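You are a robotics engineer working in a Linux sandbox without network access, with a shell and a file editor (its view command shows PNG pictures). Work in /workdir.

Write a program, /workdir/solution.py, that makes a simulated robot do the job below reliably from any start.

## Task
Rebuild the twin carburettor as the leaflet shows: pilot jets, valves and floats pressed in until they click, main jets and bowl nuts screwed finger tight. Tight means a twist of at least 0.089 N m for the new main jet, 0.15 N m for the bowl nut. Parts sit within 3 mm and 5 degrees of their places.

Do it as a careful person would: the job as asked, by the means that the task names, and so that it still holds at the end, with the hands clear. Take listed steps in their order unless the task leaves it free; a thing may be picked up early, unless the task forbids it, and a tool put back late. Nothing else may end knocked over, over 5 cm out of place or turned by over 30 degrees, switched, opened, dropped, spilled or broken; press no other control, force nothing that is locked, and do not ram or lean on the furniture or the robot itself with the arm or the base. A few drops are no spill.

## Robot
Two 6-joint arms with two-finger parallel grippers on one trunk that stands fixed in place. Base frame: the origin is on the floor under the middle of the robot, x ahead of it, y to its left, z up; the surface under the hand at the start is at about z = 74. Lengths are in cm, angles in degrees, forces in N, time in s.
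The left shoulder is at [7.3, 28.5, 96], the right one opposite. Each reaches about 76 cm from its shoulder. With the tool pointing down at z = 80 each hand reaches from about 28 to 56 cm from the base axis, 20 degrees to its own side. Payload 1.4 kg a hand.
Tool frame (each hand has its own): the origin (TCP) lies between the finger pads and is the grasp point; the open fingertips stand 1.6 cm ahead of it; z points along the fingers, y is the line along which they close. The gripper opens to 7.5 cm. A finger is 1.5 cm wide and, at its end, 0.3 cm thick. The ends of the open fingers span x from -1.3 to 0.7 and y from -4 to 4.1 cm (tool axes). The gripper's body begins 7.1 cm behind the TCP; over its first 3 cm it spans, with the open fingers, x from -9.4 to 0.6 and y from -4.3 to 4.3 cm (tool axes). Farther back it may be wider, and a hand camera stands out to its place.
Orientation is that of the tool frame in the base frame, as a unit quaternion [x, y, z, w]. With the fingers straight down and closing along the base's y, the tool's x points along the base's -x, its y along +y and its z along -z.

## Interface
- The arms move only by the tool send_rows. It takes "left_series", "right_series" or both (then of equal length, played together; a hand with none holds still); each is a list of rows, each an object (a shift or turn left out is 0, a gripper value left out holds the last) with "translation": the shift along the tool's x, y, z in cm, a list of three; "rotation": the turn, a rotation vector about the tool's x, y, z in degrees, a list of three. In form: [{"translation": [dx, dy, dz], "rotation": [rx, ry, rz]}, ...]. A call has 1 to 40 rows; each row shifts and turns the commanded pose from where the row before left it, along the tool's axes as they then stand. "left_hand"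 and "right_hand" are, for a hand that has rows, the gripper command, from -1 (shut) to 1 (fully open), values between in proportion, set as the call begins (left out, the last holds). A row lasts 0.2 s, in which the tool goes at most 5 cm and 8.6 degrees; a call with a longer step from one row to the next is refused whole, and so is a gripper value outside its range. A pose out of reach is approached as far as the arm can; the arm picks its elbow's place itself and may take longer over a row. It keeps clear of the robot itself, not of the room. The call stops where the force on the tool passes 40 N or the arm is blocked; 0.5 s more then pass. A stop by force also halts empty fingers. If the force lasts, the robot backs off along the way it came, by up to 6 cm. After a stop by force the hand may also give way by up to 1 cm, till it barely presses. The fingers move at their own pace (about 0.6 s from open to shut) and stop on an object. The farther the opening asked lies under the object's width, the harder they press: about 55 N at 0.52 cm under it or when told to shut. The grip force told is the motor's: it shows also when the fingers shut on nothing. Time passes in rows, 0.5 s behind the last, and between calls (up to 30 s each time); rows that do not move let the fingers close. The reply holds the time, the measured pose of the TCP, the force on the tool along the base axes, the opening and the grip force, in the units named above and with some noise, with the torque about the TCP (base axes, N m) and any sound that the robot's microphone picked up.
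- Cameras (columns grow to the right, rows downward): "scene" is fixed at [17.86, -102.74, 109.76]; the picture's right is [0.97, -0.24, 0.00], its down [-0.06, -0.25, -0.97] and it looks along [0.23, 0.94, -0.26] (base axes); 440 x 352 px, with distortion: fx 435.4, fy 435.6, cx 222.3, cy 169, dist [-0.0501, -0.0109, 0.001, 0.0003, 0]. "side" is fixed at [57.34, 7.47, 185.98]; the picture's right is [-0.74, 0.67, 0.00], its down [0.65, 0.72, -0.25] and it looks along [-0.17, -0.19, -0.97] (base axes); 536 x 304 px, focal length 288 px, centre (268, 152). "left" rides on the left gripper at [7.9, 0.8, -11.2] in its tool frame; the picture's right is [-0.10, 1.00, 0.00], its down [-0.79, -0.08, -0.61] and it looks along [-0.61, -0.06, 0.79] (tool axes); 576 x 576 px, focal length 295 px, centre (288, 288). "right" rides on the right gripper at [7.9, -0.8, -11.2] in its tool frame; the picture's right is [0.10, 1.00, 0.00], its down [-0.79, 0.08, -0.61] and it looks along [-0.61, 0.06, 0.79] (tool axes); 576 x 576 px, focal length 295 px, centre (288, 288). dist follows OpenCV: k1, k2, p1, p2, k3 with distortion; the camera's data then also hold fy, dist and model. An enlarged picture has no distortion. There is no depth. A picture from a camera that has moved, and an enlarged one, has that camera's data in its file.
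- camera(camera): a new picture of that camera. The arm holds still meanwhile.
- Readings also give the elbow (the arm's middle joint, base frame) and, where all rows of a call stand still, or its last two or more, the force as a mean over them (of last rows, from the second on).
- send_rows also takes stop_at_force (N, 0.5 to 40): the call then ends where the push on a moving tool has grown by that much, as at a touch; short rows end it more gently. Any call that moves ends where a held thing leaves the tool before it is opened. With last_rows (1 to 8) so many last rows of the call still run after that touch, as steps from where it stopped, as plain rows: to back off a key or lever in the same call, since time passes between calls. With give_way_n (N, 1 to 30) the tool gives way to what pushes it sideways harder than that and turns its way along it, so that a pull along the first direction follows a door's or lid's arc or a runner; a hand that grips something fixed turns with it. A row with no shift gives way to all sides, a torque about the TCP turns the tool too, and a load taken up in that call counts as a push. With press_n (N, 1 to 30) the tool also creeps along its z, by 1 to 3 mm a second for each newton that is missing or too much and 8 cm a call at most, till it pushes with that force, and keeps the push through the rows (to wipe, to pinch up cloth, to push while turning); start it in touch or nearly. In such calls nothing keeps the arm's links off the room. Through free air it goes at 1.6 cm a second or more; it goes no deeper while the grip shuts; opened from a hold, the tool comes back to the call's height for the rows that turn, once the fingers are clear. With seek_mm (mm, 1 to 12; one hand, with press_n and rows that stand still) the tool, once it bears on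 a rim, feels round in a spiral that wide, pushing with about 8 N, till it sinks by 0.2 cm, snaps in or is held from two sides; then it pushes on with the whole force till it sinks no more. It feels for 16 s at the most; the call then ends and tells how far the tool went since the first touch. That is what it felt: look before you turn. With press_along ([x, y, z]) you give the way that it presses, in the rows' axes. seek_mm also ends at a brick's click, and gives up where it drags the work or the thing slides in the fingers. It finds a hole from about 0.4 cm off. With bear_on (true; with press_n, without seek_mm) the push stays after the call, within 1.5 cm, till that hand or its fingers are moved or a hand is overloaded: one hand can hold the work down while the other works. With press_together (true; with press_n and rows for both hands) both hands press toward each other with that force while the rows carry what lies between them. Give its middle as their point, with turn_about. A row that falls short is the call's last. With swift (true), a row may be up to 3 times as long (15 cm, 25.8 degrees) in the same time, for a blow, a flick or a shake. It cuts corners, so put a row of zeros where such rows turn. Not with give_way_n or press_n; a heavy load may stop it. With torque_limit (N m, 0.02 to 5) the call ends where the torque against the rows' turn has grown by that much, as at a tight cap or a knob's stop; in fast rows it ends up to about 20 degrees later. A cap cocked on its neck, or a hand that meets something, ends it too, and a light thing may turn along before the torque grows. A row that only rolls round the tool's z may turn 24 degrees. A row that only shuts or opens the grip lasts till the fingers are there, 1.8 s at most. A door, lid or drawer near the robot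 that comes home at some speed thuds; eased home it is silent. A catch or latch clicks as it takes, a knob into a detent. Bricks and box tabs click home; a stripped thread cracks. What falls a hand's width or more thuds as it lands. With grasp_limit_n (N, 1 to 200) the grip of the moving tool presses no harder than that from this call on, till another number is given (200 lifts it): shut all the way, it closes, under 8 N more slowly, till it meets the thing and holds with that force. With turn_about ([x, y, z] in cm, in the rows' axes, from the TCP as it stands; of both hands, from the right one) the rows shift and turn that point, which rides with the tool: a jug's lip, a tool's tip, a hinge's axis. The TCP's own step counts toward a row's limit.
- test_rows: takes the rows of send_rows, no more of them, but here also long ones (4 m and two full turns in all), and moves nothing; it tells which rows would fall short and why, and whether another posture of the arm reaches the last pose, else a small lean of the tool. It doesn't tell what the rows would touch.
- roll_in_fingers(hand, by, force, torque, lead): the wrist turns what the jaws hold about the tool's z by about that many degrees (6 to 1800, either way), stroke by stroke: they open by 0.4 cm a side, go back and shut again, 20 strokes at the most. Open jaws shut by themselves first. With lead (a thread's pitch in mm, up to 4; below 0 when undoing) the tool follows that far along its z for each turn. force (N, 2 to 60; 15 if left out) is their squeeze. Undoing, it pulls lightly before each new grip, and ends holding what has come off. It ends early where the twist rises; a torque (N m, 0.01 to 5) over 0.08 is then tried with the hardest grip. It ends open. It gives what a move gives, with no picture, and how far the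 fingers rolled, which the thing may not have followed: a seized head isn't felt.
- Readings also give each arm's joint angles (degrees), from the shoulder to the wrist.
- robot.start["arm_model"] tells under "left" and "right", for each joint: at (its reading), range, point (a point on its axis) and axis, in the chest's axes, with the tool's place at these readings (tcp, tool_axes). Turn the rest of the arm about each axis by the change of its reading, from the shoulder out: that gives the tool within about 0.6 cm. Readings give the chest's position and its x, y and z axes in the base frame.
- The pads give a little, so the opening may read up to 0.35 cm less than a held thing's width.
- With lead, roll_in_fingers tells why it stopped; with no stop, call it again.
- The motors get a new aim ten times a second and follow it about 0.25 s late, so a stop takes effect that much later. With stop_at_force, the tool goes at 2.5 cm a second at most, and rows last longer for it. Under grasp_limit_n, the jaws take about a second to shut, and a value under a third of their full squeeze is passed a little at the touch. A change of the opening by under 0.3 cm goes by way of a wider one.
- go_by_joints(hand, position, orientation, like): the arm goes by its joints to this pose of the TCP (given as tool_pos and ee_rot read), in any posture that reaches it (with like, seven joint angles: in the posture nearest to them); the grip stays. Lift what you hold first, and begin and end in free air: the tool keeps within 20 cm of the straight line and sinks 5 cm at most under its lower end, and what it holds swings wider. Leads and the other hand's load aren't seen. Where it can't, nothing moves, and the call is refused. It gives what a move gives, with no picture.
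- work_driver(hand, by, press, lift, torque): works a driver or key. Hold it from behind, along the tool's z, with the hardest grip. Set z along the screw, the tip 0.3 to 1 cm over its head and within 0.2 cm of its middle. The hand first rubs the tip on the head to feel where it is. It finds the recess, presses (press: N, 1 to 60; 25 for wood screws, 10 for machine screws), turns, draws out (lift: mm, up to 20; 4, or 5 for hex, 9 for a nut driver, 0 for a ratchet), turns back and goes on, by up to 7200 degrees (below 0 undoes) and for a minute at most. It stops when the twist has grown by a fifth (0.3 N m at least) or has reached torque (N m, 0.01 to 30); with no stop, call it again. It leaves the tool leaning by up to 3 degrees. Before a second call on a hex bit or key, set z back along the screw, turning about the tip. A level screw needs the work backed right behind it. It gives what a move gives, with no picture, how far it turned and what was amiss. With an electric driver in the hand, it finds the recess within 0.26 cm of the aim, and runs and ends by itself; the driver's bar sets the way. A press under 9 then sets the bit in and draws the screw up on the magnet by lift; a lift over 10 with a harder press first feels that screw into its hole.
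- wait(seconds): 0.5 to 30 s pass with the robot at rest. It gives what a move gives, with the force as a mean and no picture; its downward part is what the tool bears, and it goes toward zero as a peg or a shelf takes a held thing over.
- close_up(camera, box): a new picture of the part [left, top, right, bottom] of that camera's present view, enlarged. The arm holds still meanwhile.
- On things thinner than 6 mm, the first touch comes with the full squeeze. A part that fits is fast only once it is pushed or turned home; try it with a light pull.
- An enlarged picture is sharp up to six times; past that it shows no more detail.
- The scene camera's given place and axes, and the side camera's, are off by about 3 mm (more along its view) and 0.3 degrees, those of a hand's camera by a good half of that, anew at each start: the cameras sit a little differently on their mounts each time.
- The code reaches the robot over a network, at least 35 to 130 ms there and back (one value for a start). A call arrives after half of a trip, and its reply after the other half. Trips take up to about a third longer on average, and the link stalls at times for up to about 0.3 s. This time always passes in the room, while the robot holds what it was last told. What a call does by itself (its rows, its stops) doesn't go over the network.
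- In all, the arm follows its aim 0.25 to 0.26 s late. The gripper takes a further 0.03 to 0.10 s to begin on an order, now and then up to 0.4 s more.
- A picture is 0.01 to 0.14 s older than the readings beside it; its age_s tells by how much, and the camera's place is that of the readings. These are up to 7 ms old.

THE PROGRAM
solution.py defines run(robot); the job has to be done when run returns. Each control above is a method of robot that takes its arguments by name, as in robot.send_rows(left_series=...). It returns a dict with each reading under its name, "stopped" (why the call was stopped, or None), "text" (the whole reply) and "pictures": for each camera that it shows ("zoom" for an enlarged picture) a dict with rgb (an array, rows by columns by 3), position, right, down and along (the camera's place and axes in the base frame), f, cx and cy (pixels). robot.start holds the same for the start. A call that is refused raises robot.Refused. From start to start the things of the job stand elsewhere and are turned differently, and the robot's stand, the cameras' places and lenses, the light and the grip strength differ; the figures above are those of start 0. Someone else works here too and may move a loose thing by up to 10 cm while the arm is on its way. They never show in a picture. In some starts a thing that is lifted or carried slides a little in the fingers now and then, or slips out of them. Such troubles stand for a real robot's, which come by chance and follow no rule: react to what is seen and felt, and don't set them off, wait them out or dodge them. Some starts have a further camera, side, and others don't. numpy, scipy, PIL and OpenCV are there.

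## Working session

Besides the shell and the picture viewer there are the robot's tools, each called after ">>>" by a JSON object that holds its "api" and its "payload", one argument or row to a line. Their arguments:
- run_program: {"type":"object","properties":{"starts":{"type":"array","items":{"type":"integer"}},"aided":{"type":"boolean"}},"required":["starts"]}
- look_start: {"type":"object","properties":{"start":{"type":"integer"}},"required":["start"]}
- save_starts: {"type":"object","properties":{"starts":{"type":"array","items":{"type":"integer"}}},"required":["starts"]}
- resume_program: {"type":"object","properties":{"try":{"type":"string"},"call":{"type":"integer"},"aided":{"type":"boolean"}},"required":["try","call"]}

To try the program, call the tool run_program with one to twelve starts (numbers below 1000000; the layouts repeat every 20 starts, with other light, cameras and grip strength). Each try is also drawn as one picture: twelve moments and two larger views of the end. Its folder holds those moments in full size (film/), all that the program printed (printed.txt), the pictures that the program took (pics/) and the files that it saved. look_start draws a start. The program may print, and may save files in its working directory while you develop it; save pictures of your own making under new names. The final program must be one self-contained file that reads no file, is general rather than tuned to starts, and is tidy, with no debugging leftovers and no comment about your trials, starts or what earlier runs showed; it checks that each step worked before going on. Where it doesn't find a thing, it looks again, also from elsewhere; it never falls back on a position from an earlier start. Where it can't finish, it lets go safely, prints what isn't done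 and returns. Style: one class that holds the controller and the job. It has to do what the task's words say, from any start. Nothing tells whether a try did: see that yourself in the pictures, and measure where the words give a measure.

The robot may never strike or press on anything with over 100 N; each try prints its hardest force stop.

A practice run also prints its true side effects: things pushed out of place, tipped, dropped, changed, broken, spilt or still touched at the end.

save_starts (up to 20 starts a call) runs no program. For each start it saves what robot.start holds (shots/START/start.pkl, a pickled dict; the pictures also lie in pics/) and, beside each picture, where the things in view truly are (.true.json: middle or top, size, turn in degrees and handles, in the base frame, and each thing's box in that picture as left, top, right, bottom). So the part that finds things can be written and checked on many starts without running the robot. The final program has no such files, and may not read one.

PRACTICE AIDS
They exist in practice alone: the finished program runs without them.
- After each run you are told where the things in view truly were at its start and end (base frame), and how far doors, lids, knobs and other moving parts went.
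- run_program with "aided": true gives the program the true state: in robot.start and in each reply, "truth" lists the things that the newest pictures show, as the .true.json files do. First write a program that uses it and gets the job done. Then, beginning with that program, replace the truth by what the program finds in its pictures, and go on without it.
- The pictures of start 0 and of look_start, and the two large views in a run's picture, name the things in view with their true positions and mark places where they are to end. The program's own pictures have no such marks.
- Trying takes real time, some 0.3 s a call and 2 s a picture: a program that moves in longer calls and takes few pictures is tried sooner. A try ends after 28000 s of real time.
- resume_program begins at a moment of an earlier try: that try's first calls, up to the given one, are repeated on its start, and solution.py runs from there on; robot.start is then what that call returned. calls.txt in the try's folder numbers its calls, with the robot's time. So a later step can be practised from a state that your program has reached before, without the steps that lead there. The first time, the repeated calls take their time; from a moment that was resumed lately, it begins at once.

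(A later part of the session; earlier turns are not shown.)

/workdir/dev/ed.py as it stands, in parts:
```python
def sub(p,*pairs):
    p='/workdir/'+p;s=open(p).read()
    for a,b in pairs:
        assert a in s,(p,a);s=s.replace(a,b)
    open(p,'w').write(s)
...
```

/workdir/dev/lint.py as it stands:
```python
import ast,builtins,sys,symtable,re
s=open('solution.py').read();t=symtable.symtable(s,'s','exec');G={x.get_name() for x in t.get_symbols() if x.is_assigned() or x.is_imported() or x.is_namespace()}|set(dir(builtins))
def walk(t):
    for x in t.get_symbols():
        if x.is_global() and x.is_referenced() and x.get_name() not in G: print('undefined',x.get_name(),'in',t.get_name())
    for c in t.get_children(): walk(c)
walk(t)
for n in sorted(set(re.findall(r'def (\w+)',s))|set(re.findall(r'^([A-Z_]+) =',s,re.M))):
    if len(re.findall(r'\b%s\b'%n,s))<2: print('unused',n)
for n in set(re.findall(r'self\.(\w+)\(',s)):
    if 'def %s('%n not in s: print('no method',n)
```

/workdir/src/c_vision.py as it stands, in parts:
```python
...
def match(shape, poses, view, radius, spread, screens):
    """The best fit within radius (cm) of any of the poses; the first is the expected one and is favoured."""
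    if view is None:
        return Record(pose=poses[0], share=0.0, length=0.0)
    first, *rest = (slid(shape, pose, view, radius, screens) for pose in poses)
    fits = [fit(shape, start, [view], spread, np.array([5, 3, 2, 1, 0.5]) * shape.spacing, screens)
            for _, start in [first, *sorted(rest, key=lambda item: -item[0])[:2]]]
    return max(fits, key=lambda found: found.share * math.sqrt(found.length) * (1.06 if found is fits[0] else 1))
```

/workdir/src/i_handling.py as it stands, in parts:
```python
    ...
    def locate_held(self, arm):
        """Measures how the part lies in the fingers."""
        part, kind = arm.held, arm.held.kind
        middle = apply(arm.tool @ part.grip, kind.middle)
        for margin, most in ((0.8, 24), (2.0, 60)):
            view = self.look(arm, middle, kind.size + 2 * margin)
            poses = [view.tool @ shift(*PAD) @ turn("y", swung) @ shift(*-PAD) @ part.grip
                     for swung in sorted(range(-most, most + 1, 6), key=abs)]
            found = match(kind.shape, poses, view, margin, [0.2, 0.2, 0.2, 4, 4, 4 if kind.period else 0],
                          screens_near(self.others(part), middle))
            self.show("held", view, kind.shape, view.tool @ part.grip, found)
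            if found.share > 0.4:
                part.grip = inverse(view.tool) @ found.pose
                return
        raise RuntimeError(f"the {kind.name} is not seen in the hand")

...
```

```bash
cd /workdir && cat src/f_finding.py dev/debug.py dev/x_full.py dev/build.py dev/lg dev/ov dev/t_held.py dev/t_plan.py dev/t_why.py
```

```text
from e_calibration import *


# ---------------------------------------------------------------- finding things

MAP_CORNER, MAP_SIZE, MAP_CELL = np.array([15.0, -72.0]), (200, 480), 0.3
MAP_GRID = MAP_CORNER + MAP_CELL * np.dstack(np.meshgrid(*map(range, MAP_SIZE)))
WITHIN_REACH = np.minimum(*(length(MAP_GRID - base[:2]) for base in ARM_BASE.values())) < 65


def middle_of(thing):
    return apply(thing.pose, thing.kind.middle)


def surroundings(things, point, radius):
    """The solids and surface points of the things within radius of the point, as one shape in the base frame."""
    planes = np.concatenate([thing.kind.shape.planes @ inverse(thing.pose) for thing in things])
    middles = np.concatenate([apply(thing.pose, thing.kind.shape.middles) for thing in things])
    radii = np.concatenate([thing.kind.shape.radii for thing in things])
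    cloud = np.concatenate([apply(thing.pose, thing.kind.cloud) for thing in things])
    near = length(middles - point) < radius + radii
    return Record(planes=planes[near].astype(np.float32), middles=middles[near], radii=radii[near],
                  cloud=cloud[length(cloud - point) < radius])


def screens_near(things, point):
    return [(surroundings(things, point, 14), np.eye(4), -0.03)]


def prepare(view):
    """Adds a view's layers: the pixels still open to explain, the map cells in range and where fine detail is thick."""
    view.open = np.pad(np.uint8(~covered(view, *view.screens[0][:2], 0.25))[4:-4, 4:-4], 4)
    rays = np.dstack([MAP_GRID, np.full(MAP_SIZE[::-1], BENCH + 5)]) - view.pose[:3, 3]
    view.near = np.uint8((rays @ view.pose[:3, 2] > 5) & (length(rays) < 58))
    fine = length(smoothed(view, 0) - cv2.GaussianBlur(smoothed(view, 0), (0, 0), 2)) ** 3
    view.detail, view.coarse = np.uint8(255 * fine / (fine + 0.05 ** 3)), smoothed(view, 1)
    view.cache.clear()


def explain(views, thing):
    """Takes a thing that has been found out of the views' open pixels; of a board, only its edges."""
    for view in views:
        if thing.kind is not TRAY:
            view.open[covered(view, thing.kind.shape, thing.pose, 0.1)] = 0
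        seen = outline(thing.kind.shape, thing.pose, view, most=2000)
        for pixel, along in zip(seen.pixels, seen.normals[:, ::-1] * [3, -3]):
            cv2.line(view.open, np.int32(pixel - along + 0.5), np.int32(pixel + along + 0.5), 0, 7)


def on_map(view, image, height):
    scale = len(image) / len(view.rgb)
    lens = Record(pose=view.pose, f=view.f * scale, centre=view.centre * scale)
    return from_above(lens, image, BENCH + height, MAP_CORNER, MAP_SIZE, MAP_CELL)


def mean_map(views, height, maps):
    """The mean of the views' maps, each counted where its pixels are open."""
    total, count = 0, 0.5
    for view, one in zip(views, maps):
        seen = np.float32(on_map(view, view.open, height) * view.near)
        total, count = total + seen * one, count + seen
    return total / count


def peaks(scores, apart, count):
    """Rows and columns of a map's highest peaks that lie at least apart (cm) from a higher one."""
    side = 2 * round(apart / MAP_CELL) + 1
    cells = np.argwhere((scores >= cv2.dilate(scores, np.ones((side, side)))) & (scores > 0))
    return [tuple(cell) for cell in cells[np.argsort(-scores[tuple(cells.T)])[:count]]]


def level_search(kind, views, floors, area, count):
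    """The poses, standing on one of the floors, at which the thing's level edges best suit the views."""
    shape = kind.shape
    level = shape.sharp & (abs(shape.tangents[:, 2]) < 0.05) & (shape.faces[..., 2].max(1) > 0.4)
    level &= (shape.points[:, 2] < 13) & ~hidden(shape, np.eye(4), 200 * UP, shape.points)
    points, tangents, heights = shape.points[level], shape.tangents[level], np.round(shape.points[level, 2] / 0.4)
    common = [height for height in np.unique(heights) if np.mean(heights == height) > 0.1]
    yaws = np.arange(0, kind.period, math.degrees(1.5 * MAP_CELL / length(points[:, :2]).max()))
    best, poses = np.zeros(MAP_SIZE[::-1], np.float32), np.zeros((*MAP_SIZE[::-1], 2))
    for floor in floors:
        spectra = [fft2(mean_map(views, z, (edge_directions(on_map(view, view.coarse, z)) for view in views)))
                   for z in (floor + points[heights == height, 2].mean() for height in common)]
        for yaw in yaws:
            columns, rows = np.round(apply(turn("z", yaw), points)[:, :2] / MAP_CELL).astype(int).T
            wanted, product = -(apply(turn("z", yaw), tangents)[:, :2] @ [1, 1j]) ** 2, 0
            for height, spectrum in zip(common, spectra):
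                pattern, own = np.zeros_like(spectrum), heights == height
                pattern[rows[own], columns[own]] = wanted[own]
                product += spectrum * fft2(pattern).conj()
            scores = ifft2(product).real
            poses[scores > best] = floor, yaw
            best = np.maximum(best, scores)
    return [shift(*MAP_GRID[cell], BENCH + poses[cell][0]) @ turn("z", poses[cell][1])
            for cell in peaks(best * area, 1.2, count)]


def cut_out(view, point, radius):
    reach = 1.3 * radius * view.f / max(5.0, apply(inverse(view.pose), point)[2])
    left, top = np.clip(project(view, point) - reach, 0, len(view.rgb) - 32).astype(int)
    right, bottom = np.maximum(project(view, point) + reach, 32).astype(int)
    return Record(**{**vars(view), "rgb": view.rgb[top:bottom, left:right], "centre": view.centre - [left, top],
                     "cache": {}})


def views_of(views, kind, pose, screens, count):
    """Cut-outs of the views that show most of the thing's outline from near by."""
    def worth(view):
        return outline(kind.shape, pose, view, [*screens, *view.screens], 60).length / length((view.pose - pose)[:3, 3])

    worths = np.array([worth(view) for view in views])
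    return [cut_out(views[i], apply(pose, kind.middle), kind.size / 2 + 2.5)
            for i in np.argsort(-worths)[:count] if worths[i] > 0.25 * worths.max()]


def sighting(kind, pose, views, screens, lean, reach):
    """The thing, fitted to the views from this pose; its proof is the share on edges, less where little shows."""
    found = fit(looks(kind, pose), pose, views, [0.6, 0.6, 0.3, lean, lean, 6 if kind.period else 0],
                np.geomspace(reach, 0.08, 5), screens, slack=0.06)
    enough = 0.01 if kind.seat is None else kind.size * (2.5 if lies(kind, pose) else 4)
    return Record(kind=kind, pose=squared(kind, found.pose), chamber=None,
                  proof=found.share * len(views) / (len(views) + 0.3) * min(1.0, found.length / enough))


def find_large(kind, views, things):
    """Sightings of a thing that has long level edges."""
    loose, found = kind.seat is not None, []
    area = MAP_GRID[..., 0] > max(thing.pose[0, 3] for thing in things) if kind is LEAFLET else WITHIN_REACH
    for pose in level_search(kind, views, (0, 0.8, 1.8) if loose else (0,), area, 6 if loose else 3):
        screens = screens_near(things, pose[:3, 3])
        shown = views_of(views, kind, pose, screens, 5)
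        found += [sighting(kind, pose @ turn("z", yaw), shown, screens, 8 if loose else 0.3, reach)
                  for yaw in range(0, kind.period, 180) for reach in (0.4, 0.9)]
    return found


def small_spots(views, count):
    """Points where all views show sharp detail that nothing found accounts for, with how far they stand out."""
    heights = (0.6, 1.4, 2.2, 3.0, 3.9)
    details = [np.log1p(cv2.GaussianBlur(cv2.pyrDown(np.float32(view.detail * view.open)), (0, 0), 3) / 5)
               for view in views]
    maps = np.array([mean_map(views, z, (on_map(view, detail, z) for view, detail in zip(views, details)))
                     for z in heights])
    scores = (maps.max(0) - 0.5 * cv2.GaussianBlur(maps.mean(0), (0, 0), 2 / MAP_CELL)) * WITHIN_REACH
    return [(np.r_[MAP_GRID[cell], BENCH + heights[maps[:, cell[0], cell[1]].argmax()]], scores[cell])
            for cell in peaks(scores, 0.9, count)]


def floor_at(things, point):
    """The height of the bench, or of a board or its rack, under the point."""
    boards = [thing for thing in things if thing.kind is TRAY]
    return BENCH + max([0.0] + [height for board in boards for height in (0.8, 1.8, RACK)
                                if clearance(TRAY.shape, board.pose, [[*point[:2], BENCH + height - 0.4]]) < 0])


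def resting_poses(kind, spot, things, standing):
    """The ways in which a small part may stand at the spot, or else lie or stand on its head there."""
    facets = [turn("z", yaw) for yaw in range(0, kind.period or 1, 20)]
    floors = {floor_at(things, point) for point in spot + circle(0.7, 0, 4)}
    if not standing:
        facets = [shift(0, 0, kind.height) @ turn("y", 180) @ facet for facet in facets]
        facets += [turn("z", yaw) @ on_its_side(kind) @ turn("z", 30) for yaw in range(0, 360, 10)]
    elif any(thing.kind is TRAY and length(apply(thing.pose, kind.hole)[:2] - spot[:2]) < 1 for thing in things if kind.hole):
        floors = {BENCH + RACK - kind.entry}
    poses = [shift(*spot[:2], floor) @ facet for floor in floors for facet in facets]
    return [pose for pose in poses if -1.1 < spot[2] - apply(pose, kind.middle)[2] < 0.9 + abs(pose[2, 2]) * kind.middle[2]]


def vote(kind, pose, views, screens):
    """The pose, moved on the level to where it suits all the views best, after its score."""
    moves = np.mgrid[-1.3:1.35:0.07, -1.3:1.35:0.07, :1].reshape(3, -1).T
    middle, total = apply(pose, kind.middle), np.zeros(len(moves))
    for view in views:
        if seen := agreement(looks(kind, pose), pose, view, 1.9, 0.08, screens):
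            steps = (project(view, middle + moves) - project(view, middle)) / seen.scale + seen.steps
            total += cv2.remap(seen.scores.copy(), steps[None].astype(np.float32), None, cv2.INTER_LINEAR)[0]
    return total.max() / len(views), shift(*moves[total.argmax()]) @ pose


def find_small(spot, views, things, standing):
    """Sightings at the spot of the small parts that are still missing."""
    screens, found = screens_near(things, spot), []
    shown = views_of(views, VALVE, shift(*spot - VALVE.middle), screens, 4)
    for kind in (kind for kind in missing(things) if kind.lying and shown):
        votes = [vote(kind, pose, shown, screens) for pose in resting_poses(kind, spot, things, standing)]
        found += [sighting(kind, pose, shown, screens, 10 if lies(kind, pose) else 0.5, 0.25)
                  for score, pose in sorted(votes, key=lambda item: -item[0])[:1 if standing else 4] if score > 0.15]
    return found


def missing(things):
    counts = [(CARB, 1), (TRAY, 2), (LEAFLET, 1), *((kind, 2) for kind in reversed(LEAFLET_ORDER))]
    return [kind for kind, count in counts if sum(thing.kind is kind for thing in things) < count]


def vacant(things, point, margin):
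    return clearance(surroundings(things, point, 1), np.eye(4), [point]) > margin


def admit(sightings, views, things, least):
    """Adds to the things the best of the sightings that are proved, still missing and not inside something else."""
    for new in sorted(sightings, key=lambda thing: -thing.proof):
        kind = new.kind
        double = any(thing.kind is kind and length(middle_of(thing) - middle_of(new)) < kind.size / 4
                     for thing in things)
        inside = kind.lying and not vacant(things, apply(new.pose, kind.holds[0][0]), 0.1)
        if new.proof > least and not double and not inside and any(one is kind for one in missing(things)):
            things.append(new)
            explain(views, new)


def find_things(views, things):
    """Adds what the views show to the things; gives the spots that deserve a closer look, the likeliest first."""
    for thing in things:
        explain(views, thing)
    for kind in missing(things):
        if not kind.lying:
            admit(find_large(kind, views, things), views, things, 0.55 if kind is GASKET else 0.42)
    spots, doubts = small_spots(views, 60), []
    admit([found for spot, _ in spots for found in find_small(spot, views, things, True)], views, things, 0.5)
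    for spot, score in spots:
        if vacant(things, spot, 0.3):
            found = find_small(spot, views, things, True) + find_small(spot, views, things, False)
            doubts += [(score + 2.5 * max(thing.proof for thing in found), spot)] if found else []
    return [spot for _, spot in sorted(doubts, key=lambda item: -item[0])]
import pickle,time,sys,resource
cv2.setNumThreads(1)
np.set_printoptions(precision=2,suppress=True,linewidth=200)
def log(*a):
    if 'runs' in os.getcwd():
        with open('log.txt','a') as f: print(*a,file=f)
    else: print(*a)
def pack(v): return {**{k:x for k,x in vars(v).items() if k not in('rgb','cache','screens')},'jpg':cv2.imencode('.jpg',v.rgb[...,::-1],[cv2.IMWRITE_JPEG_QUALITY,96,cv2.IMWRITE_JPEG_SAMPLING_FACTOR,cv2.IMWRITE_JPEG_SAMPLING_FACTOR_444])[1]}
class Spy:
    def __init__(s,r,n=0):
        s.r=r;s.start=r.start;s.Refused=r.Refused;s.n=n;s.truth={};s.now=[];s.take(r.start)
        if n: s.start={**s.wait(seconds=.5),'pictures':pickle.load(open('/workdir/shots/0/start.pkl','rb'))['pictures']}
    def take(s,o):
        if o.get('truth'): s.now=o['truth']
        for t in o.get('truth') or []: s.truth[t['name'],tuple(np.round(t['centre']))]=t
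    def __getattr__(s,name):
        def f(**k):
            o=getattr(s.r,name)(**k);s.n+=1;s.take(o)
            extra=[l for l in o['text'].split('\n') if not l.startswith(('left','right','chest','clock','taken','head'))]
            extra=[l for l in extra if not l.startswith('stopped')]
            if os.path.exists('/workdir/STOP') or os.path.exists('STOP'): raise Exception('STOP')
            if (extra and name not in('close_up','camera')) or o.get('stopped'): log('   #',s.n,name,o.get('stopped'),extra)
            return o
        return f
NAMES={'emulsion tube':TUBE,'new pilot jet':PILOT,'float valve':VALVE,'new main jet':MAIN,'carburettor float':FLOAT,'bowl gasket':GASKET,'carburettor bowl':BOWL,'bowl nut':NUT,'twin carburettor':CARB}
def from_truth(truth):
    T=[Record(kind=STAND,pose=np.eye(4),chamber=None)]
    for t in truth:
        k=NAMES.get(t['name'])
        if k:
            T.append(Record(kind=k,pose=shift(*t['centre'][:2],t['foot_top_z'][0])@turn('z',t['yaw'])@shift(0,-k.middle[1]),chamber=None))
            if k is GASKET and t['centre'][2]<78: T.append(Record(kind=TRAY,pose=T[-1].pose@shift(-5,-5.8,-1.8),chamber=None))
    return T
def overlay(v,items,size=400,crop=1.0):
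    P=[outline(s,p,v,v.screens,most=500).pixels for s,p in items];A=np.vstack(P+[np.zeros((0,2))])
    lo,w=np.zeros(2),v.rgb.shape[1]
    if crop and len(A)>3: w=min(w,max(np.ptp(A,axis=0))*1.3*crop);lo=np.clip((A.min(0)+A.max(0))/2-w/2,0,v.rgb.shape[1]-w)
    k=size/w;im=cv2.warpAffine(v.rgb,np.array([[k,0,-k*lo[0]],[0,k,-k*lo[1]]]),(size,size),flags=cv2.INTER_CUBIC)
    for pts,c in zip(P,[(255,0,0),(0,255,0),(0,128,255)]*9):
        for p in (pts-lo)*k: cv2.circle(im,(int(round(p[0]*8)),int(round(p[1]*8))),4,c,-1,cv2.LINE_AA,3)
    return np.ascontiguousarray(im[::-1,::-1])
KINDS={k.name:k for k in LEAFLET_ORDER+(CARB,TRAY,LEAFLET,STAND)}
lean=lambda t:math.degrees(math.atan2(-t[2,0],-t[2,2]))
def plain(things): return [{**vars(t),'kind':t.kind.name} for t in things]
def unplain(L): return [Record(**{**t,'kind':KINDS[t['kind']]}) for t in L]
class Dev(Rebuilder):
    def trace(s,*a): log('%d t%.0f'%(s.robot.n,s.reading['clock']),*[round(float(x),2) if isinstance(x,float) else x for x in a])
    def show(s,tag,*a):
        os.makedirs('v',exist_ok=True);n='v/%04d_%s'%(s.robot.n,tag)
        if tag=='plan':
            return s.trace('PLAN',middle_of(a[0]).round(1),'up %.2f'%a[0].pose[2,2],*['[%s %.0f/%.2f>%.0f/%.2f c%.0f @%s]'%(k.hand[0],lean(k.take.tool),k.take.room,lean(k.leave.tool),k.leave.room,k.cost,k.end.pose[:3,3].round(1)) for k in a[1]])
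        if tag=='inspect':
            pickle.dump(([pack(v) for v in a[0]],a[1],plain(s.things),s.robot.now),open(n+'.p','wb'))
            return s.trace('INSPECT',a[1].round(1),len(a[0]),*['%s %.2f %s %s;'%(t.kind.name,t.proof,middle_of(t).round(1),t.pose[:3,2].round(1)) for t in sorted(a[2],key=lambda t:-t.proof)[:3]])
        v,shape,before,f=a
        if v is None: return s.trace(tag,'NO VIEW')
        c=shift(*shape.points.mean(0));s.trace(tag,(f.pose@c-before@c)[:3,3],offset(before,f.pose)[3:].round(1),'share %.2f len %.1f'%(f.share,f.length))
        cv2.imwrite(n+'.jpg',overlay(v,[(shape,f.pose)])[...,::-1]);pickle.dump((pack(v),before,f.pose,plain(s.things),s.step),open(n+'.p','wb'))
    def rel(s,arm,seat):
        P=arm.tool@arm.held.grip;h=heading(arm.tool[:3,1])-90;R=s.reading
        return '%s h %.2f tilt %.1f F %s Tz %s op %.2f'%(turn('z',-h)[:2,:3]@(P-seat)[:3,3],s.height_over(arm,seat),angle(P[:3,2],seat[:3,2]),R.get(arm.hand+'_mean force',R[arm.hand+'_contact_force']),R[arm.hand+'_ft_torque'][2],arm.opening)
    def attempt(s,step,*a):
        ok=super().attempt(step,*a);s.fails=getattr(s,'fails',0)+(not ok)
        if s.fails>=MAXFAILS: raise Exception('too many setbacks')
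        return ok
    def do_step(s,kind,ch):
        s.step=(kind.name,ch)
        return s.step in s.done or super().do_step(kind,ch)
    def save(s,name,ch=None):
        if ch is not None:
            s.done.append(s.step);s.trace('DONE',name.name,ch,'cpu %.0f'%time.process_time(),[(t['centre'],t['tilt']) for t in s.robot.now if NAMES.get(t['name']) is name]);name=name.name.replace(' ','')+str(ch)
        pickle.dump(dict(arms={h:vars(a) for h,a in s.arms.items()},things=plain(s.things),done=s.done),open('state_%04d_%s.p'%(s.robot.n,name),'wb'))
    def restore(s,f):
        d=pickle.load(open(f,'rb'));s.things=unplain(d['things']);s.carb=[t for t in s.things if t.kind is CARB][0];s.done=d['done']
        for h,a in d['arms'].items(): s.arms[h]=Record(**a)
        s.note(s.reading)
def yaw_of(T): return heading(T[:3,1])-90
def START(): return int(os.getcwd().split('start')[-1].split('_')[0])
import traceback
RESUME=None;MAXFAILS=4
def run(robot):
    s=Dev(Spy(robot,int(RESUME.split('state_')[1][:4]) if RESUME else 0));s.done=[]
    try:
        if RESUME: s.restore(RESUME)
        s.rebuild()
    except Exception: log('CRASH',traceback.format_exc())
    s.trace('END',len(s.done),'cpu',time.process_time(),'mem',resource.getrusage(0).ru_maxrss//1024)
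import sys,glob,re
parts=[re.sub(r'^from [a-z]_\w+ import \*\n','',open(f).read(),flags=re.M) for f in sorted(glob.glob('src/*.py'))]
s=''
for p in parts:
    p=p.strip('\n')+'\n';s+=('' if not s else '\n' if p.startswith('    ') else '\n\n')+p
if len(sys.argv)>1:
    s="import os\nfor k in('OMP','OPENBLAS'): os.environ[k+'_NUM_THREADS']='1'\n"+s+'\n\n'+open('dev/debug.py').read()+''.join('\n\n'+open(f).read() for f in sys.argv[1:] if f!='-')
else: s=''.join(l for l in s.splitlines(True) if not re.match(r'\s*(self\.)?(trace|show|save)\(',l))
open('solution.py','w').write(s);compile(s,'solution.py','exec');print(len(s.splitlines()),'lines')
#!/bin/bash
# dev/lg RUN START FROM TO
awk -v a=$3 -v b=$4 '{n=($1=="#")?$2:$1; if(n+0>=a && n+0<=b) print}' /workdir/runs/$1_start$2/log.txt | sed 's/  */ /g;s/\b0\././g' | cut -c1-${5:-170}
#!/bin/bash
# dev/ov RUN START:n,n ... overlays
r=$1; shift; F=""
for a in "$@"; do s=${a%%:*}; for n in $(echo ${a#*:} | tr , ' '); do F="$F $(ls /workdir/runs/${r}_start$s/v/$(printf %04d $n)_*.jpg)"; done; done
rm -f /workdir/pics/m.jpg; python /workdir/dev/mont.py /workdir/pics/m.jpg 4 380 0 $F
exec(open('/workdir/dev/off.py').read())
for f in sorted(sum((glob.glob('/workdir/runs/%s/v/*_held.p'%a) for a in sys.argv[1:]),[])):
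    d=pickle.load(open(f,'rb'));v=unpack(d[0]);kind=KINDS[d[4][0]];grip=inverse(v.tool)@d[1]
    poses=[v.tool@shift(*PAD)@turn('y',sw)@shift(*-PAD)@grip for sw in sorted(range(-24,25,6),key=abs)]
    F=match(kind.shape,poses,v,.8,[.2,.2,.2,4,4,4 if kind.period else 0],[]);R=turn('z',-yaw_of(v.tool))[:3,:3]
    g=lambda P:'%s %s'%(R@(apply(P,kind.pins)-apply(d[1],kind.pins)).mean(0),offset(d[1],P)[3:].round(1))
    print(f.split('start')[1][:-7],kind.name[-5:],'old',g(d[2]),'new',g(F.pose),'%.2f'%F.share)
exec(open('/workdir/dev/off.py').read())
KN={k.name:k for k in LEAFLET_ORDER+(CARB,TRAY,LEAFLET,STAND)}
lean=lambda t:math.degrees(math.atan2(-t[2,0],-t[2,2]))
def load(s):
    T,A=pickle.load(open('/workdir/dev/found/all%d.p'%s,'rb'));return [Record(kind=KN[n],pose=p,chamber=None) for n,p in T],[Record(hand=h,trim=t) for h,t in A.items()]
def dry(things,arms,tag):
    carb=things[1];o='%s:'%tag;t0=time.time()
    for kind in LEAFLET_ORDER:
        seats=[carb.pose@c@kind.seat for c in CHAMBERS];P=[t for t in things if t.kind is kind]
        C=[[best_chain(arms,[t for t in things if t is not p],p,st,0) for st in seats] for p in P]
        if C[0][0].cost+C[1][1].cost>C[1][0].cost+C[0][1].cost: P=P[::-1]
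        o+=' '+kind.name.split()[-1 if kind is not PILOT and kind is not MAIN else 0][0].upper()
        for ch in(0,1):
            c=best_chain(arms,[t for t in things if t is not P[ch]],P[ch],seats[ch],3);o+='%.0f'%c.cost
            if len(c.carries)>1 or c.cost>24 or lies(kind,P[ch].pose): o+='['+' '.join('%s%.0f/%.2f>%.0f/%.2f@%.1f'%(k.hand[0],lean(k.take.tool),k.take.room,lean(k.leave.tool),k.leave.room,k.end.pose[2,3]-74) for k in c.carries)+']'
            o+=','*(1-ch);P[ch].pose=seats[ch];P[ch].chamber=ch
    print(o,'%.0fs'%(time.time()-t0),flush=True)
if __name__=='__main__':
    for s in map(int,sys.argv[1:]): dry(*load(s),s)
__name__='x';exec(open('/workdir/dev/t_plan.py').read())
for a in sys.argv[1:]:
    s,n=a.split(':');s=int(s);things,arms=load(s)
    for p in things:
        if n in p.kind.name and (lies(p.kind,p.pose) or p.pose[0,3]<21):
            oth=[t for t in things if t is not p]
            st=rest_station(arms,oth,p.kind,p.pose);st.least=-1.5
            print(s,p.kind.name,middle_of(p).round(1),'axis',p.pose[:3,2].round(2),'yaw',round(heading(p.pose[:3,2])),'in tray',[apply(inverse(t.pose),apply(p.pose,[[0,0,0],[0,0,p.kind.height]])).round(2).tolist() for t in things if t.kind is TRAY and length((t.pose-p.pose)[:3,3])<20])
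            W=[w for w in (best_way(st,key) for key in sorted(st.ways)) if w.cost<math.inf]
            for w in sorted(W,key=lambda w:-w.room)[:6]:
                why=min((room(surroundings([t],p.pose[:3,3],30),w.tool,w.width+.3),t.kind.name) for t in oth)
                print('   ',w.arm.hand,'lean %.0f room %.2f'%(lean(w.tool),w.room),'pad',apply(inverse(p.pose)@w.tool,PAD).round(2),'yaw',round(heading(w.tool[:3,1])-90),why)
```

```bash
cd /workdir && cat dev/ed.py dev/off.py && python - <<'E'
exec(open('dev/ed.py').read())
sub('src/c_vision.py',('(1.06 if found','(1.25 if found'))
sub('src/i_handling.py',('[0.2, 0.2, 0.2, 4, 4, 4 if kind.period else 0]','[0.2, 0.2, 0.2, 1.5, 1.5, 3 if kind.period else 0]'))
E
python dev/build.py dev/x_full.py; python dev/lint.py; free -m; df -h /workdir | tail -1; du -sh runs
```

```text
def sub(p,*pairs):
    p='/workdir/'+p;s=open(p).read()
    for a,b in pairs:
        assert a in s,(p,a);s=s.replace(a,b)
    open(p,'w').write(s)
def between(p,a,b,new):
    p='/workdir/'+p;s=open(p).read();i=s.index(a);j=s.index(b,i) if b else len(s);open(p,'w').write(s[:i]+new+s[j:])
import os,sys,glob
for k in('OMP','OPENBLAS'): os.environ[k+'_NUM_THREADS']='1'
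import re
_s=''
for _f in sorted(glob.glob('/workdir/src/*.py')): _s+=re.sub(r'^from [a-z]_\w+ import \*\n','',open(_f).read(),flags=re.M)+'\n'
_s+=open('/workdir/dev/debug.py').read();open('/tmp/all_%d.py'%os.getpid(),'w').write(_s);exec(compile(_s,'/tmp/all_%d.py'%os.getpid(),'exec'))
def unpack(d):
    v=Record(**d);v.rgb=np.ascontiguousarray(cv2.imdecode(v.jpg,1)[...,::-1]);v.cache={};v.screens=[(hand_shape(round(v.opening,1)),v.tool,.05)];return v
def survey(s):
    d=pickle.load(open(sorted(glob.glob(f'/workdir/runs/*_start{s}/survey.p'))[-1],'rb'));d['views']=[unpack(v) for v in d['views']];return Record(**d)
def draw(v,items,size=576,crop=False):
    P=[outline(s,p,v,[*v.screens,*[(a,b,-.03) for a,b in items if b is not p]],most=700).pixels for s,p in items];A=np.vstack(P+[np.zeros((0,2))])
    lo,w=np.zeros(2),v.rgb.shape[1]
    if crop and len(A)>3: w=max(np.ptp(A,axis=0))*1.25*crop;lo=(A.min(0)+A.max(0))/2-w/2
    k=size/w;im=cv2.warpAffine(v.rgb,np.array([[k,0,-k*lo[0]],[0,k,-k*lo[1]]]),(size,size),flags=cv2.INTER_CUBIC)
    for pts,c in zip(P,[(255,0,0),(0,255,0),(0,128,255),(255,0,255),(0,255,255)]*9):
        for p in (pts-lo)*k: cv2.circle(im,(int(round(p[0]*8)),int(round(p[1]*8))),5,c,-1,cv2.LINE_AA,3)
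    return np.ascontiguousarray(im[::-1,::-1])
def label(im,t): cv2.putText(im,str(t),(3,14),0,.45,(0,0,0),3);cv2.putText(im,str(t),(3,14),0,.45,(255,255,0),1);return im
def sheet(ims,cols,out='/workdir/pics/m.jpg'):
    ims=list(ims);ims+=[ims[0]*0]*(-len(ims)%cols)
    cv2.imwrite(out,np.vstack([np.hstack(ims[i:i+cols]) for i in range(0,len(ims),cols)])[...,::-1],[cv2.IMWRITE_JPEG_QUALITY,90])
1881 lines
unused CHAMBER_PAIR
unused START
unused __getattr__
unused cast
unused from_truth
unused yaw_of
               total        used        free      shared  buff/cache   available
Mem:            3984         362        3583          13         276        3621
Swap:              0           0           0
/dev/vda        252G  4.3G   77G   6% /
2.9G	runs
```

>>> {"api": "run_program", "payload": {
  "starts": [5,1,8,6,19,2],
  "aided": true
}}

```text
start 5: the program ran to its end; ended at 1861 s after 1187 calls; force stops 0; side effects: none; picture: runs/023_start5/film.png
truly, at the start (base frame, cm): twin carburettor middle [47.5, -9.8, 80.2], turned -83.0 degrees; emulsion tube middle [31.7, 26.6, 75.6], turned -132.0 degrees; bowl gasket middle [47.8, 9.0, 75.9], turned -90.0 degrees; carburettor bowl middle [51.8, 24.1, 76.4], turned -179.0 degrees; emulsion tube middle [37.4, -13.7, 75.6], turned 171.0 degrees; bowl gasket middle [48.8, -40.6, 75.9], turned -94.0 degrees; carburettor bowl middle [50.5, -27.7, 76.5], turned 100.0 degrees; new main jet middle [32.2, 16.2, 77.5], turned -90.0 degrees; new pilot jet middle [38.8, 27.9, 75.1], turned 147.0 degrees; float valve middle [36.6, -3.3, 74.9], turned -7.0 degrees; carburettor float middle [38.1, 19.0, 76.0], turned -90.0 degrees; bowl nut middle [31.3, -12.9, 75.9], turned 104.0 degrees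; new main jet middle [33.6, -32.4, 77.5], turned -94.0 degrees; new pilot jet middle [26.4, -33.3, 75.1], turned 152.0 degrees; float valve middle [38.3, -50.9, 74.9], turned -17.0 degrees; carburettor float middle [39.6, -30.0, 76.0], turned -94.0 degrees
truly, at the end (base frame, cm): twin carburettor middle [47.4, -9.8, 80.2], turned -83.0 degrees; emulsion tube middle [46.7, -4.3, 85.7], turned -127.0 degrees; bowl gasket middle [46.7, -4.3, 84.9], turned -84.0 degrees; carburettor bowl middle [46.8, -4.3, 86.7], turned 97.0 degrees; emulsion tube middle [48.1, -15.2, 85.7], turned 95.0 degrees; bowl gasket middle [48.2, -15.2, 84.9], turned -83.0 degrees; carburettor bowl middle [48.1, -15.2, 86.7], turned 97.0 degrees; new main jet middle [46.7, -4.3, 87.4], turned -29.0 degrees; new pilot jet middle [44.9, -4.5, 85.3], turned 169.0 degrees; float valve middle [48.4, -4.1, 84.9], turned 2.0 degrees; carburettor float middle [47.0, -4.3, 85.2], turned -83.0 degrees; bowl nut middle [46.7, -4.3, 87.7], turned 134.0 degrees; new main jet middle [48.1, -15.2, 87.4], turned -29.0 degrees; carburettor float middle [48.3, -15.2, 85.2], turned -83.0 degrees; bowl nut middle [16.4, -10.2, 5.7], turned 158.0 degrees; oily cotton waste middle [71.7, -33.4, 75.6]
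Setback: the float is not where it was
Setback: stopped in row 9 (right hand): the held thing left the tool; the commanded pose is now the measured one
Setback: no bowl nut is to be seen
Setback: no bowl nut is to be seen

start 1: the program ran to its end; ended at 785 s after 431 calls; force stops 0; side effects: none; picture: runs/023_start1/film.png
truly, at the start (base frame, cm): twin carburettor middle [47.2, -1.5, 80.2], turned -98.0 degrees; emulsion tube middle [26.4, 2.2, 75.6], turned 69.0 degrees; bowl gasket middle [47.8, 19.0, 75.9], turned -90.0 degrees; carburettor bowl middle [51.7, 35.6, 76.3], turned -177.0 degrees; emulsion tube middle [26.9, 12.8, 75.6], turned -176.0 degrees; bowl gasket middle [47.8, -31.0, 75.9], turned -90.0 degrees; carburettor bowl middle [47.8, -21.0, 76.5], turned -90.0 degrees; new main jet middle [32.2, 26.2, 77.5], turned -90.0 degrees; new pilot jet middle [27.7, 34.6, 75.1], turned -110.0 degrees; float valve middle [31.4, 5.9, 74.9], turned 146.0 degrees; carburettor float middle [40.3, 29.9, 76.0], turned 29.0 degrees; bowl nut middle [29.3, -3.9, 75.9], turned 84.0 degrees; new main jet middle [32.2, -23.8, 77.5], turned -90.0 degrees; new pilot jet middle [37.0, -13.9, 75.1], turned 106.0 degrees; float valve middle [26.7, -32.1, 74.9], turned -56.0 degrees; carburettor float middle [31.7, -43.4, 75.2], turned -136.0 degrees
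truly, at the end (base frame, cm): twin carburettor middle [47.2, -1.5, 80.2], turned -98.0 degrees; emulsion tube middle [46.4, -7.0, 85.7], turned -9.0 degrees; bowl gasket middle [47.8, 19.0, 75.9], turned -90.0 degrees; carburettor bowl middle [51.7, 35.6, 76.3], turned -177.0 degrees; emulsion tube middle [48.0, 3.9, 85.7], turned -125.0 degrees; bowl gasket middle [47.8, -31.0, 75.9], turned -90.0 degrees; carburettor bowl middle [47.8, -21.0, 76.5], turned -90.0 degrees; new main jet middle [32.2, 26.2, 77.5], turned -90.0 degrees; new pilot jet middle [46.2, 4.2, 85.3], turned 113.0 degrees; float valve middle [49.7, 3.7, 84.8], turned 107.0 degrees; carburettor float middle [40.3, 29.9, 76.0], turned 29.0 degrees; bowl nut middle [29.3, -3.9, 75.9], turned 84.0 degrees; new main jet middle [32.2, -23.8, 77.5], turned -90.0 degrees; new pilot jet middle [44.7, -6.7, 85.3], turned -171.0 degrees; float valve middle [33.0, 11.0, 74.5], turned -48.0 degrees; carburettor float middle [31.7, -43.4, 75.2], turned -136.0 degrees
Setback: the float valve does not sit in its place
Setback: the float valve is not where it was
Setback: stopped in row 10 (right hand): the arm was blocked (hand on something outside); the commanded pose is now the measured one
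Setback: the float valve did not stay where it was put

start 8: the program ran to its end; ended at 1914 s after 1211 calls; force stops 0; side effects: cotton waste was pushed out of place; picture: runs/023_start8/film.png
truly, at the start (base frame, cm): twin carburettor middle [44.9, -10.0, 80.2], turned -95.0 degrees; emulsion tube middle [21.4, 19.3, 75.6], turned -164.0 degrees; bowl gasket middle [42.8, 9.0, 75.9], turned -90.0 degrees; carburettor bowl middle [30.3, -6.8, 75.7], turned -150.0 degrees; emulsion tube middle [27.0, -49.8, 75.6], turned -24.0 degrees; bowl gasket middle [41.4, -40.8, 75.9], turned -87.0 degrees; carburettor bowl middle [42.2, -26.6, 76.5], turned 91.0 degrees; new main jet middle [27.2, 16.2, 77.5], turned -90.0 degrees; new pilot jet middle [30.5, 27.8, 75.1], turned -141.0 degrees; float valve middle [30.2, 10.9, 75.7], turned 38.0 degrees; carburettor float middle [45.3, 19.6, 76.0], turned 155.0 degrees; bowl nut middle [22.1, 5.3, 75.9], turned -56.0 degrees; new main jet middle [25.4, -34.4, 77.5], turned -87.0 degrees; new pilot jet middle [26.3, -15.6, 75.1], turned 104.0 degrees; float valve middle [30.1, -50.4, 74.5], turned -174.0 degrees; carburettor float middle [31.2, -31.3, 76.0], turned -87.0 degrees
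truly, at the end (base frame, cm): twin carburettor middle [44.9, -10.0, 80.2], turned -95.0 degrees; emulsion tube middle [45.4, -4.5, 85.7], turned -176.0 degrees; bowl gasket middle [45.4, -4.5, 84.9], turned -95.0 degrees; carburettor bowl middle [45.4, -4.5, 86.7], turned -95.0 degrees; bowl gasket middle [44.4, -15.5, 84.9], turned -95.0 degrees; carburettor bowl middle [44.4, -15.4, 86.7], turned 85.0 degrees; new main jet middle [45.4, -4.5, 87.4], turned 20.0 degrees; new pilot jet middle [43.6, -4.3, 85.3], turned 112.0 degrees; float valve middle [47.1, -4.6, 84.9], turned 50.0 degrees; carburettor float middle [45.6, -4.5, 85.2], turned -95.0 degrees; bowl nut middle [45.4, -4.5, 87.7], turned 3.0 degrees; new main jet middle [44.4, -15.4, 87.4], turned 79.0 degrees; new pilot jet middle [42.6, -15.3, 85.3], turned 119.0 degrees; carburettor float middle [44.7, -15.5, 85.2], turned -95.0 degrees; bowl nut middle [44.4, -15.4, 87.7], turned 2.0 degrees; fallen leaf middle [25.5, 44.2, 74.2], turned -125.0 degrees
Setback: no float valve is to be seen
The carburettor is rebuilt.

start 6: the program ran to its end; ended at 881 s after 463 calls; force stops 0; side effects: cb tube0 is still touched; cb tube1 is still touched; picture: runs/023_start6/film.png
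truly, at the start (base frame, cm): twin carburettor middle [55.6, -11.5, 80.2], turned -92.0 degrees; emulsion tube middle [39.5, 2.1, 74.5], turned 155.0 degrees; bowl gasket middle [52.8, 9.0, 75.9], turned -90.0 degrees; carburettor bowl middle [52.6, 30.8, 75.7], turned -131.0 degrees; emulsion tube middle [41.8, -20.9, 75.6], turned -61.0 degrees; bowl gasket middle [52.8, -41.0, 75.9], turned -90.0 degrees; carburettor bowl middle [40.2, -49.4, 76.2], turned -169.0 degrees; new main jet middle [37.2, 16.2, 77.5], turned -90.0 degrees; new pilot jet middle [32.8, -0.2, 75.1], turned 56.0 degrees; float valve middle [48.2, 15.5, 75.7], turned 95.0 degrees; carburettor float middle [35.4, 30.3, 75.2], turned -171.0 degrees; bowl nut middle [41.4, -0.3, 75.9], turned -127.0 degrees; new main jet middle [37.2, -33.8, 77.5], turned -90.0 degrees; new pilot jet middle [31.8, -35.6, 75.1], turned 71.0 degrees; float valve middle [46.7, -49.5, 74.9], turned 135.0 degrees; carburettor float middle [39.6, -12.7, 75.2], turned -164.0 degrees
truly, at the end (base frame, cm): twin carburettor middle [55.6, -11.5, 80.2], turned -92.0 degrees; emulsion tube middle [55.8, -6.0, 85.8], turned -45.0 degrees; bowl gasket middle [52.8, 9.0, 75.9], turned -90.0 degrees; carburettor bowl middle [51.7, 36.8, 75.7], turned -134.0 degrees; emulsion tube middle [56.0, -5.3, 87.8], turned 120.0 degrees; bowl gasket middle [52.8, -41.0, 75.9], turned -90.0 degrees; carburettor bowl middle [40.2, -49.4, 76.2], turned -169.0 degrees; new main jet middle [37.2, 16.2, 77.5], turned -90.0 degrees; new pilot jet middle [32.8, -0.2, 75.1], turned 56.0 degrees; float valve middle [48.2, 15.5, 75.7], turned 95.0 degrees; carburettor float middle [35.4, 30.3, 75.2], turned -171.0 degrees; bowl nut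 middle [41.7, -0.2, 75.9], turned -129.0 degrees; new main jet middle [37.2, -33.8, 77.5], turned -90.0 degrees; new pilot jet middle [31.8, -35.6, 75.1], turned 71.0 degrees; float valve middle [46.7, -49.5, 74.9], turned 135.0 degrees; carburettor float middle [39.6, -12.7, 75.2], turned -164.0 degrees
Setback: the emulsion tube does not sit in its place
Setback: the emulsion tube is not where it was
Setback: the carburettor is not where it was
Setback: stopped in row 13 (right hand): the arm was blocked (hand on something outside); the commanded pose is now the measured one

start 19: the program ran to its end; ended at 2389 s after 1488 calls; force stops 1, the hardest at 40 N; side effects: none; picture: runs/023_start19/film.png
truly, at the start (base frame, cm): twin carburettor middle [47.7, -5.4, 80.2], turned 52.0 degrees; emulsion tube middle [49.0, 34.4, 75.6], turned -159.0 degrees; bowl gasket middle [57.8, 14.0, 75.9], turned -90.0 degrees; carburettor bowl middle [61.5, 29.8, 76.4], turned 153.0 degrees; emulsion tube middle [41.7, -18.9, 74.5], turned -157.0 degrees; bowl gasket middle [57.8, -36.0, 75.9], turned -90.0 degrees; carburettor bowl middle [48.2, -25.0, 76.5], turned 179.0 degrees; new main jet middle [42.2, 21.2, 77.5], turned -90.0 degrees; new pilot jet middle [51.0, 29.7, 74.8], turned -18.0 degrees; float valve middle [44.7, 30.0, 74.5], turned 62.0 degrees; carburettor float middle [48.1, 24.0, 76.0], turned -90.0 degrees; bowl nut middle [48.3, 18.1, 76.7], turned -139.0 degrees; new main jet middle [42.2, -28.8, 77.5], turned -90.0 degrees; new pilot jet middle [37.6, -35.2, 75.1], turned 154.0 degrees; float valve middle [54.0, -41.7, 74.9], turned 175.0 degrees; carburettor float middle [42.5, -48.2, 75.2], turned 88.0 degrees
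truly, at the end (base frame, cm): twin carburettor middle [47.6, -5.4, 80.2], turned 52.0 degrees; emulsion tube middle [51.0, -1.1, 85.7], turned -12.0 degrees; bowl gasket middle [51.0, -1.1, 84.9], turned -128.0 degrees; carburettor bowl middle [51.0, -1.1, 86.7], turned 52.0 degrees; bowl gasket middle [44.2, -9.8, 84.9], turned -128.0 degrees; carburettor bowl middle [44.2, -9.8, 86.7], turned 52.0 degrees; new main jet middle [51.0, -1.1, 87.4], turned -70.0 degrees; new pilot jet middle [52.4, -2.2, 85.3], turned -85.0 degrees; float valve middle [49.7, -0.1, 84.9], turned -60.0 degrees; carburettor float middle [50.8, -1.0, 85.2], turned 52.0 degrees; bowl nut middle [51.0, -1.1, 87.7], turned 146.0 degrees; carburettor float middle [44.0, -9.6, 85.2], turned 52.0 degrees; bowl nut middle [44.2, -9.8, 87.7], turned -16.0 degrees; fallen leaf middle [40.5, 49.2, 74.2], turned -125.0 degrees; fallen leaf middle [47.0, 58.0, 74.2], turned 153.0 degrees; carburettor parts board middle [52.0, -31.0, 75.7], turned -90.0 degrees
Setback: the float valve is not where it was
Setback: stopped in row 3 (right hand): the held thing left the tool; the commanded pose is now the measured one
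Setback: stopped in row 7 (right hand): the force on the tool passed its limit at 40 N (the readings are from after the stop); the commanded pose is now the measured one
The carburettor is rebuilt.

start 2: the program ran to its end; ended at 2052 s after 1407 calls; force stops 0; side effects: none; picture: runs/023_start2/film.png
truly, at the start (base frame, cm): twin carburettor middle [44.1, -6.5, 80.2], turned 69.0 degrees; emulsion tube middle [22.0, 18.2, 75.6], turned 144.0 degrees; bowl gasket middle [42.8, 14.0, 75.9], turned -90.0 degrees; carburettor bowl middle [30.4, 36.9, 75.7], turned -70.0 degrees; emulsion tube middle [34.4, -43.9, 75.6], turned 176.0 degrees; bowl gasket middle [42.8, -36.0, 75.9], turned -90.0 degrees; carburettor bowl middle [42.8, -26.0, 76.5], turned -90.0 degrees; new main jet middle [27.2, 21.2, 77.5], turned -90.0 degrees; new pilot jet middle [30.1, -4.0, 75.1], turned -13.0 degrees; float valve middle [23.5, 22.7, 74.9], turned -20.0 degrees; carburettor float middle [28.4, 3.2, 75.2], turned 36.0 degrees; bowl nut middle [30.9, 24.8, 76.7], turned 162.0 degrees; new main jet middle [27.2, -28.8, 77.5], turned -90.0 degrees; new pilot jet middle [29.7, -10.6, 75.1], turned 164.0 degrees; float valve middle [37.8, -46.1, 74.9], turned 123.0 degrees; carburettor float middle [33.0, -26.0, 76.0], turned -90.0 degrees
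truly, at the end (base frame, cm): twin carburettor middle [44.2, -6.5, 80.2], turned 70.0 degrees; emulsion tube middle [46.1, -1.3, 85.7], turned 81.0 degrees; bowl gasket middle [46.1, -1.4, 84.9], turned -110.0 degrees; carburettor bowl middle [46.1, -1.4, 86.7], turned -111.0 degrees; emulsion tube middle [42.3, -11.7, 85.7], turned -135.0 degrees; bowl gasket middle [42.2, -11.7, 84.9], turned -110.0 degrees; carburettor bowl middle [42.3, -11.7, 86.7], turned -110.0 degrees; new main jet middle [46.1, -1.4, 87.4], turned 8.0 degrees; new pilot jet middle [47.8, -2.0, 85.3], turned -67.0 degrees; float valve middle [44.5, -0.8, 84.9], turned 51.0 degrees; carburettor float middle [42.0, -11.6, 85.2], turned 70.0 degrees; bowl nut middle [46.1, -1.4, 87.7], turned 45.0 degrees; new pilot jet middle [44.0, -12.3, 85.3], turned 150.0 degrees; carburettor float middle [45.8, -1.3, 85.2], turned 70.0 degrees; bowl nut middle [42.3, -11.7, 87.7], turned -70.0 degrees; fallen leaf middle [25.5, 49.2, 74.2], turned -125.0 degrees
Setback: the float valve does not go in
Setback: the fingers missed the main jet
The carburettor is rebuilt.
```

```bash
cd /workdir; for s in 5 1 8 6 19 2; do echo == $s; grep -E "SETBACK|CRASH|END|FOUND" runs/023_start$s/log.txt | cut -c1-130; grep DONE runs/023_start$s/log.txt | awk '{printf "%s ",$1}'; echo; done
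```

```text
== 5
54 t98 FOUND [] []
534 t785 SETBACK the float is not where it was
591 t883 FOUND [] []
962 t1368 SETBACK stopped in row 9 (right hand): the held thing left the tool; the commanded pose is now the measured one
1018 t1464 FOUND ['bowl nut'] [[53.1, -0.6, 76.2], [55.2, -18.9, 76.2], [53.1, 2.1, 75.4], [69.6, -38.1, 75.4], [70.5, -28.2, 77.0
1074 t1618 SETBACK no bowl nut is to be seen
1129 t1714 FOUND ['bowl nut'] [[53.4, -0.3, 75.4], [59.7, 36.3, 74.6], [53.7, -1.8, 75.4], [57.0, 35.4, 74.6], [67.2, 22.8, 74.6],
1187 t1861 SETBACK no bowl nut is to be seen
CRASH Traceback (most recent call last):
1187 t1861 END 15 cpu 129.81 mem 419
87 120 154 185 219 246 397 501 531 629 665 714 756 789 950 
== 1
54 t103 FOUND [] []
218 t362 SETBACK the float valve does not sit in its place
275 t466 FOUND [] []
277 t492 SETBACK the float valve is not where it was
333 t593 FOUND ['float valve'] [[63.0, -49.2, 74.6], [50.7, -12.3, 76.2], [60.9, -51.0, 74.6], [55.8, 44.7, 74.6], [56.7, -53.7, 7
418 t762 SETBACK stopped in row 10 (right hand): the arm was blocked (hand on something outside); the commanded pose is now the me
431 t785 SETBACK the float valve did not stay where it was put
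CRASH Traceback (most recent call last):
431 t785 END 4 cpu 92.39 mem 246
87 117 150 183 
== 8
54 t100 FOUND ['float valve'] [[52.5, 34.2, 74.6], [55.2, 35.1, 74.6], [66.3, -41.1, 74.6], [70.8, -34.8, 74.6], [68.1, -40.5, 74.
330 t532 FOUND ['float valve'] [[67.8, -36.0, 74.6], [69.9, -30.9, 74.6], [29.4, -51.3, 74.6], [66.3, -36.9, 74.6], [66.0, -24.3, 
364 t630 SETBACK no float valve is to be seen
420 t727 FOUND ['float valve'] [[66.9, -31.2, 74.6], [52.5, 34.2, 74.6], [29.4, -51.3, 74.6], [66.0, -22.8, 74.6], [67.2, -27.0, 7
1211 t1914 END 16 cpu 133.29 mem 287
128 158 185 243 277 489 601 708 743 770 872 905 936 968 1088 1210 
== 6
54 t97 FOUND ['emulsion tube'] [[40.2, 2.4, 74.6], [63.0, -4.2, 74.6], [61.8, -21.6, 75.4], [68.4, 18.6, 74.6], [61.5, 34.8, 74.6]
100 t200 SETBACK the emulsion tube does not sit in its place
155 t296 FOUND [] []
157 t322 SETBACK the emulsion tube is not where it was
213 t419 FOUND ['emulsion tube'] [[68.1, 18.6, 74.6], [68.4, -24.0, 74.6], [36.0, 15.9, 77.0], [36.0, 11.4, 77.0], [46.2, -46.2, 7
297 t570 SETBACK the carburettor is not where it was
366 t692 FOUND ['emulsion tube'] [[41.1, 53.4, 74.6], [64.2, 6.0, 74.6], [66.6, 18.9, 74.6], [61.5, 34.8, 74.6], [61.8, -21.9, 75.
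463 t881 SETBACK stopped in row 13 (right hand): the arm was blocked (hand on something outside); the commanded pose is now the me
CRASH Traceback (most recent call last):
463 t881 END 0 cpu 124.91 mem 247

== 19
54 t100 FOUND ['bowl nut', 'float valve', 'pilot jet', 'emulsion tube'] [[41.1, -17.7, 74.6], [46.5, -50.1, 76.2], [43.5, 30.6, 74
297 t511 SETBACK the float valve is not where it was
354 t613 FOUND ['bowl nut', 'float valve'] [[46.8, -50.1, 76.2], [47.4, -53.1, 74.6], [43.8, 30.9, 74.6], [39.9, -3.9, 74.6], [65.
688 t1161 SETBACK stopped in row 3 (right hand): the held thing left the tool; the commanded pose is now the measured one
744 t1262 FOUND ['bowl nut'] [[47.1, -50.1, 76.2], [39.3, 21.3, 77.0], [47.4, -53.1, 74.6], [44.1, 1.5, 74.6], [39.9, -3.9, 74.6],
1134 t1792 SETBACK stopped in row 7 (right hand): the force on the tool passed its limit at 40 N (the readings are from after the 
1202 t1915 FOUND ['bowl nut'] [[41.4, -43.5, 76.2], [43.8, -43.5, 74.6], [44.1, 1.5, 74.6], [68.4, 40.5, 74.6], [39.6, -4.2, 74.6]
1488 t2389 END 16 cpu 214.68 mem 445
132 167 197 256 288 424 547 773 809 868 908 1000 1038 1105 1321 1487 
== 2
54 t98 FOUND [] []
398 t560 SETBACK the float valve does not go in
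466 t674 FOUND [] []
763 t1136 SETBACK the fingers missed the main jet
819 t1234 FOUND [] []
1407 t2052 END 16 cpu 121.09 mem 247
91 123 152 180 502 536 654 874 903 935 963 1002 1040 1125 1238 1406 
```

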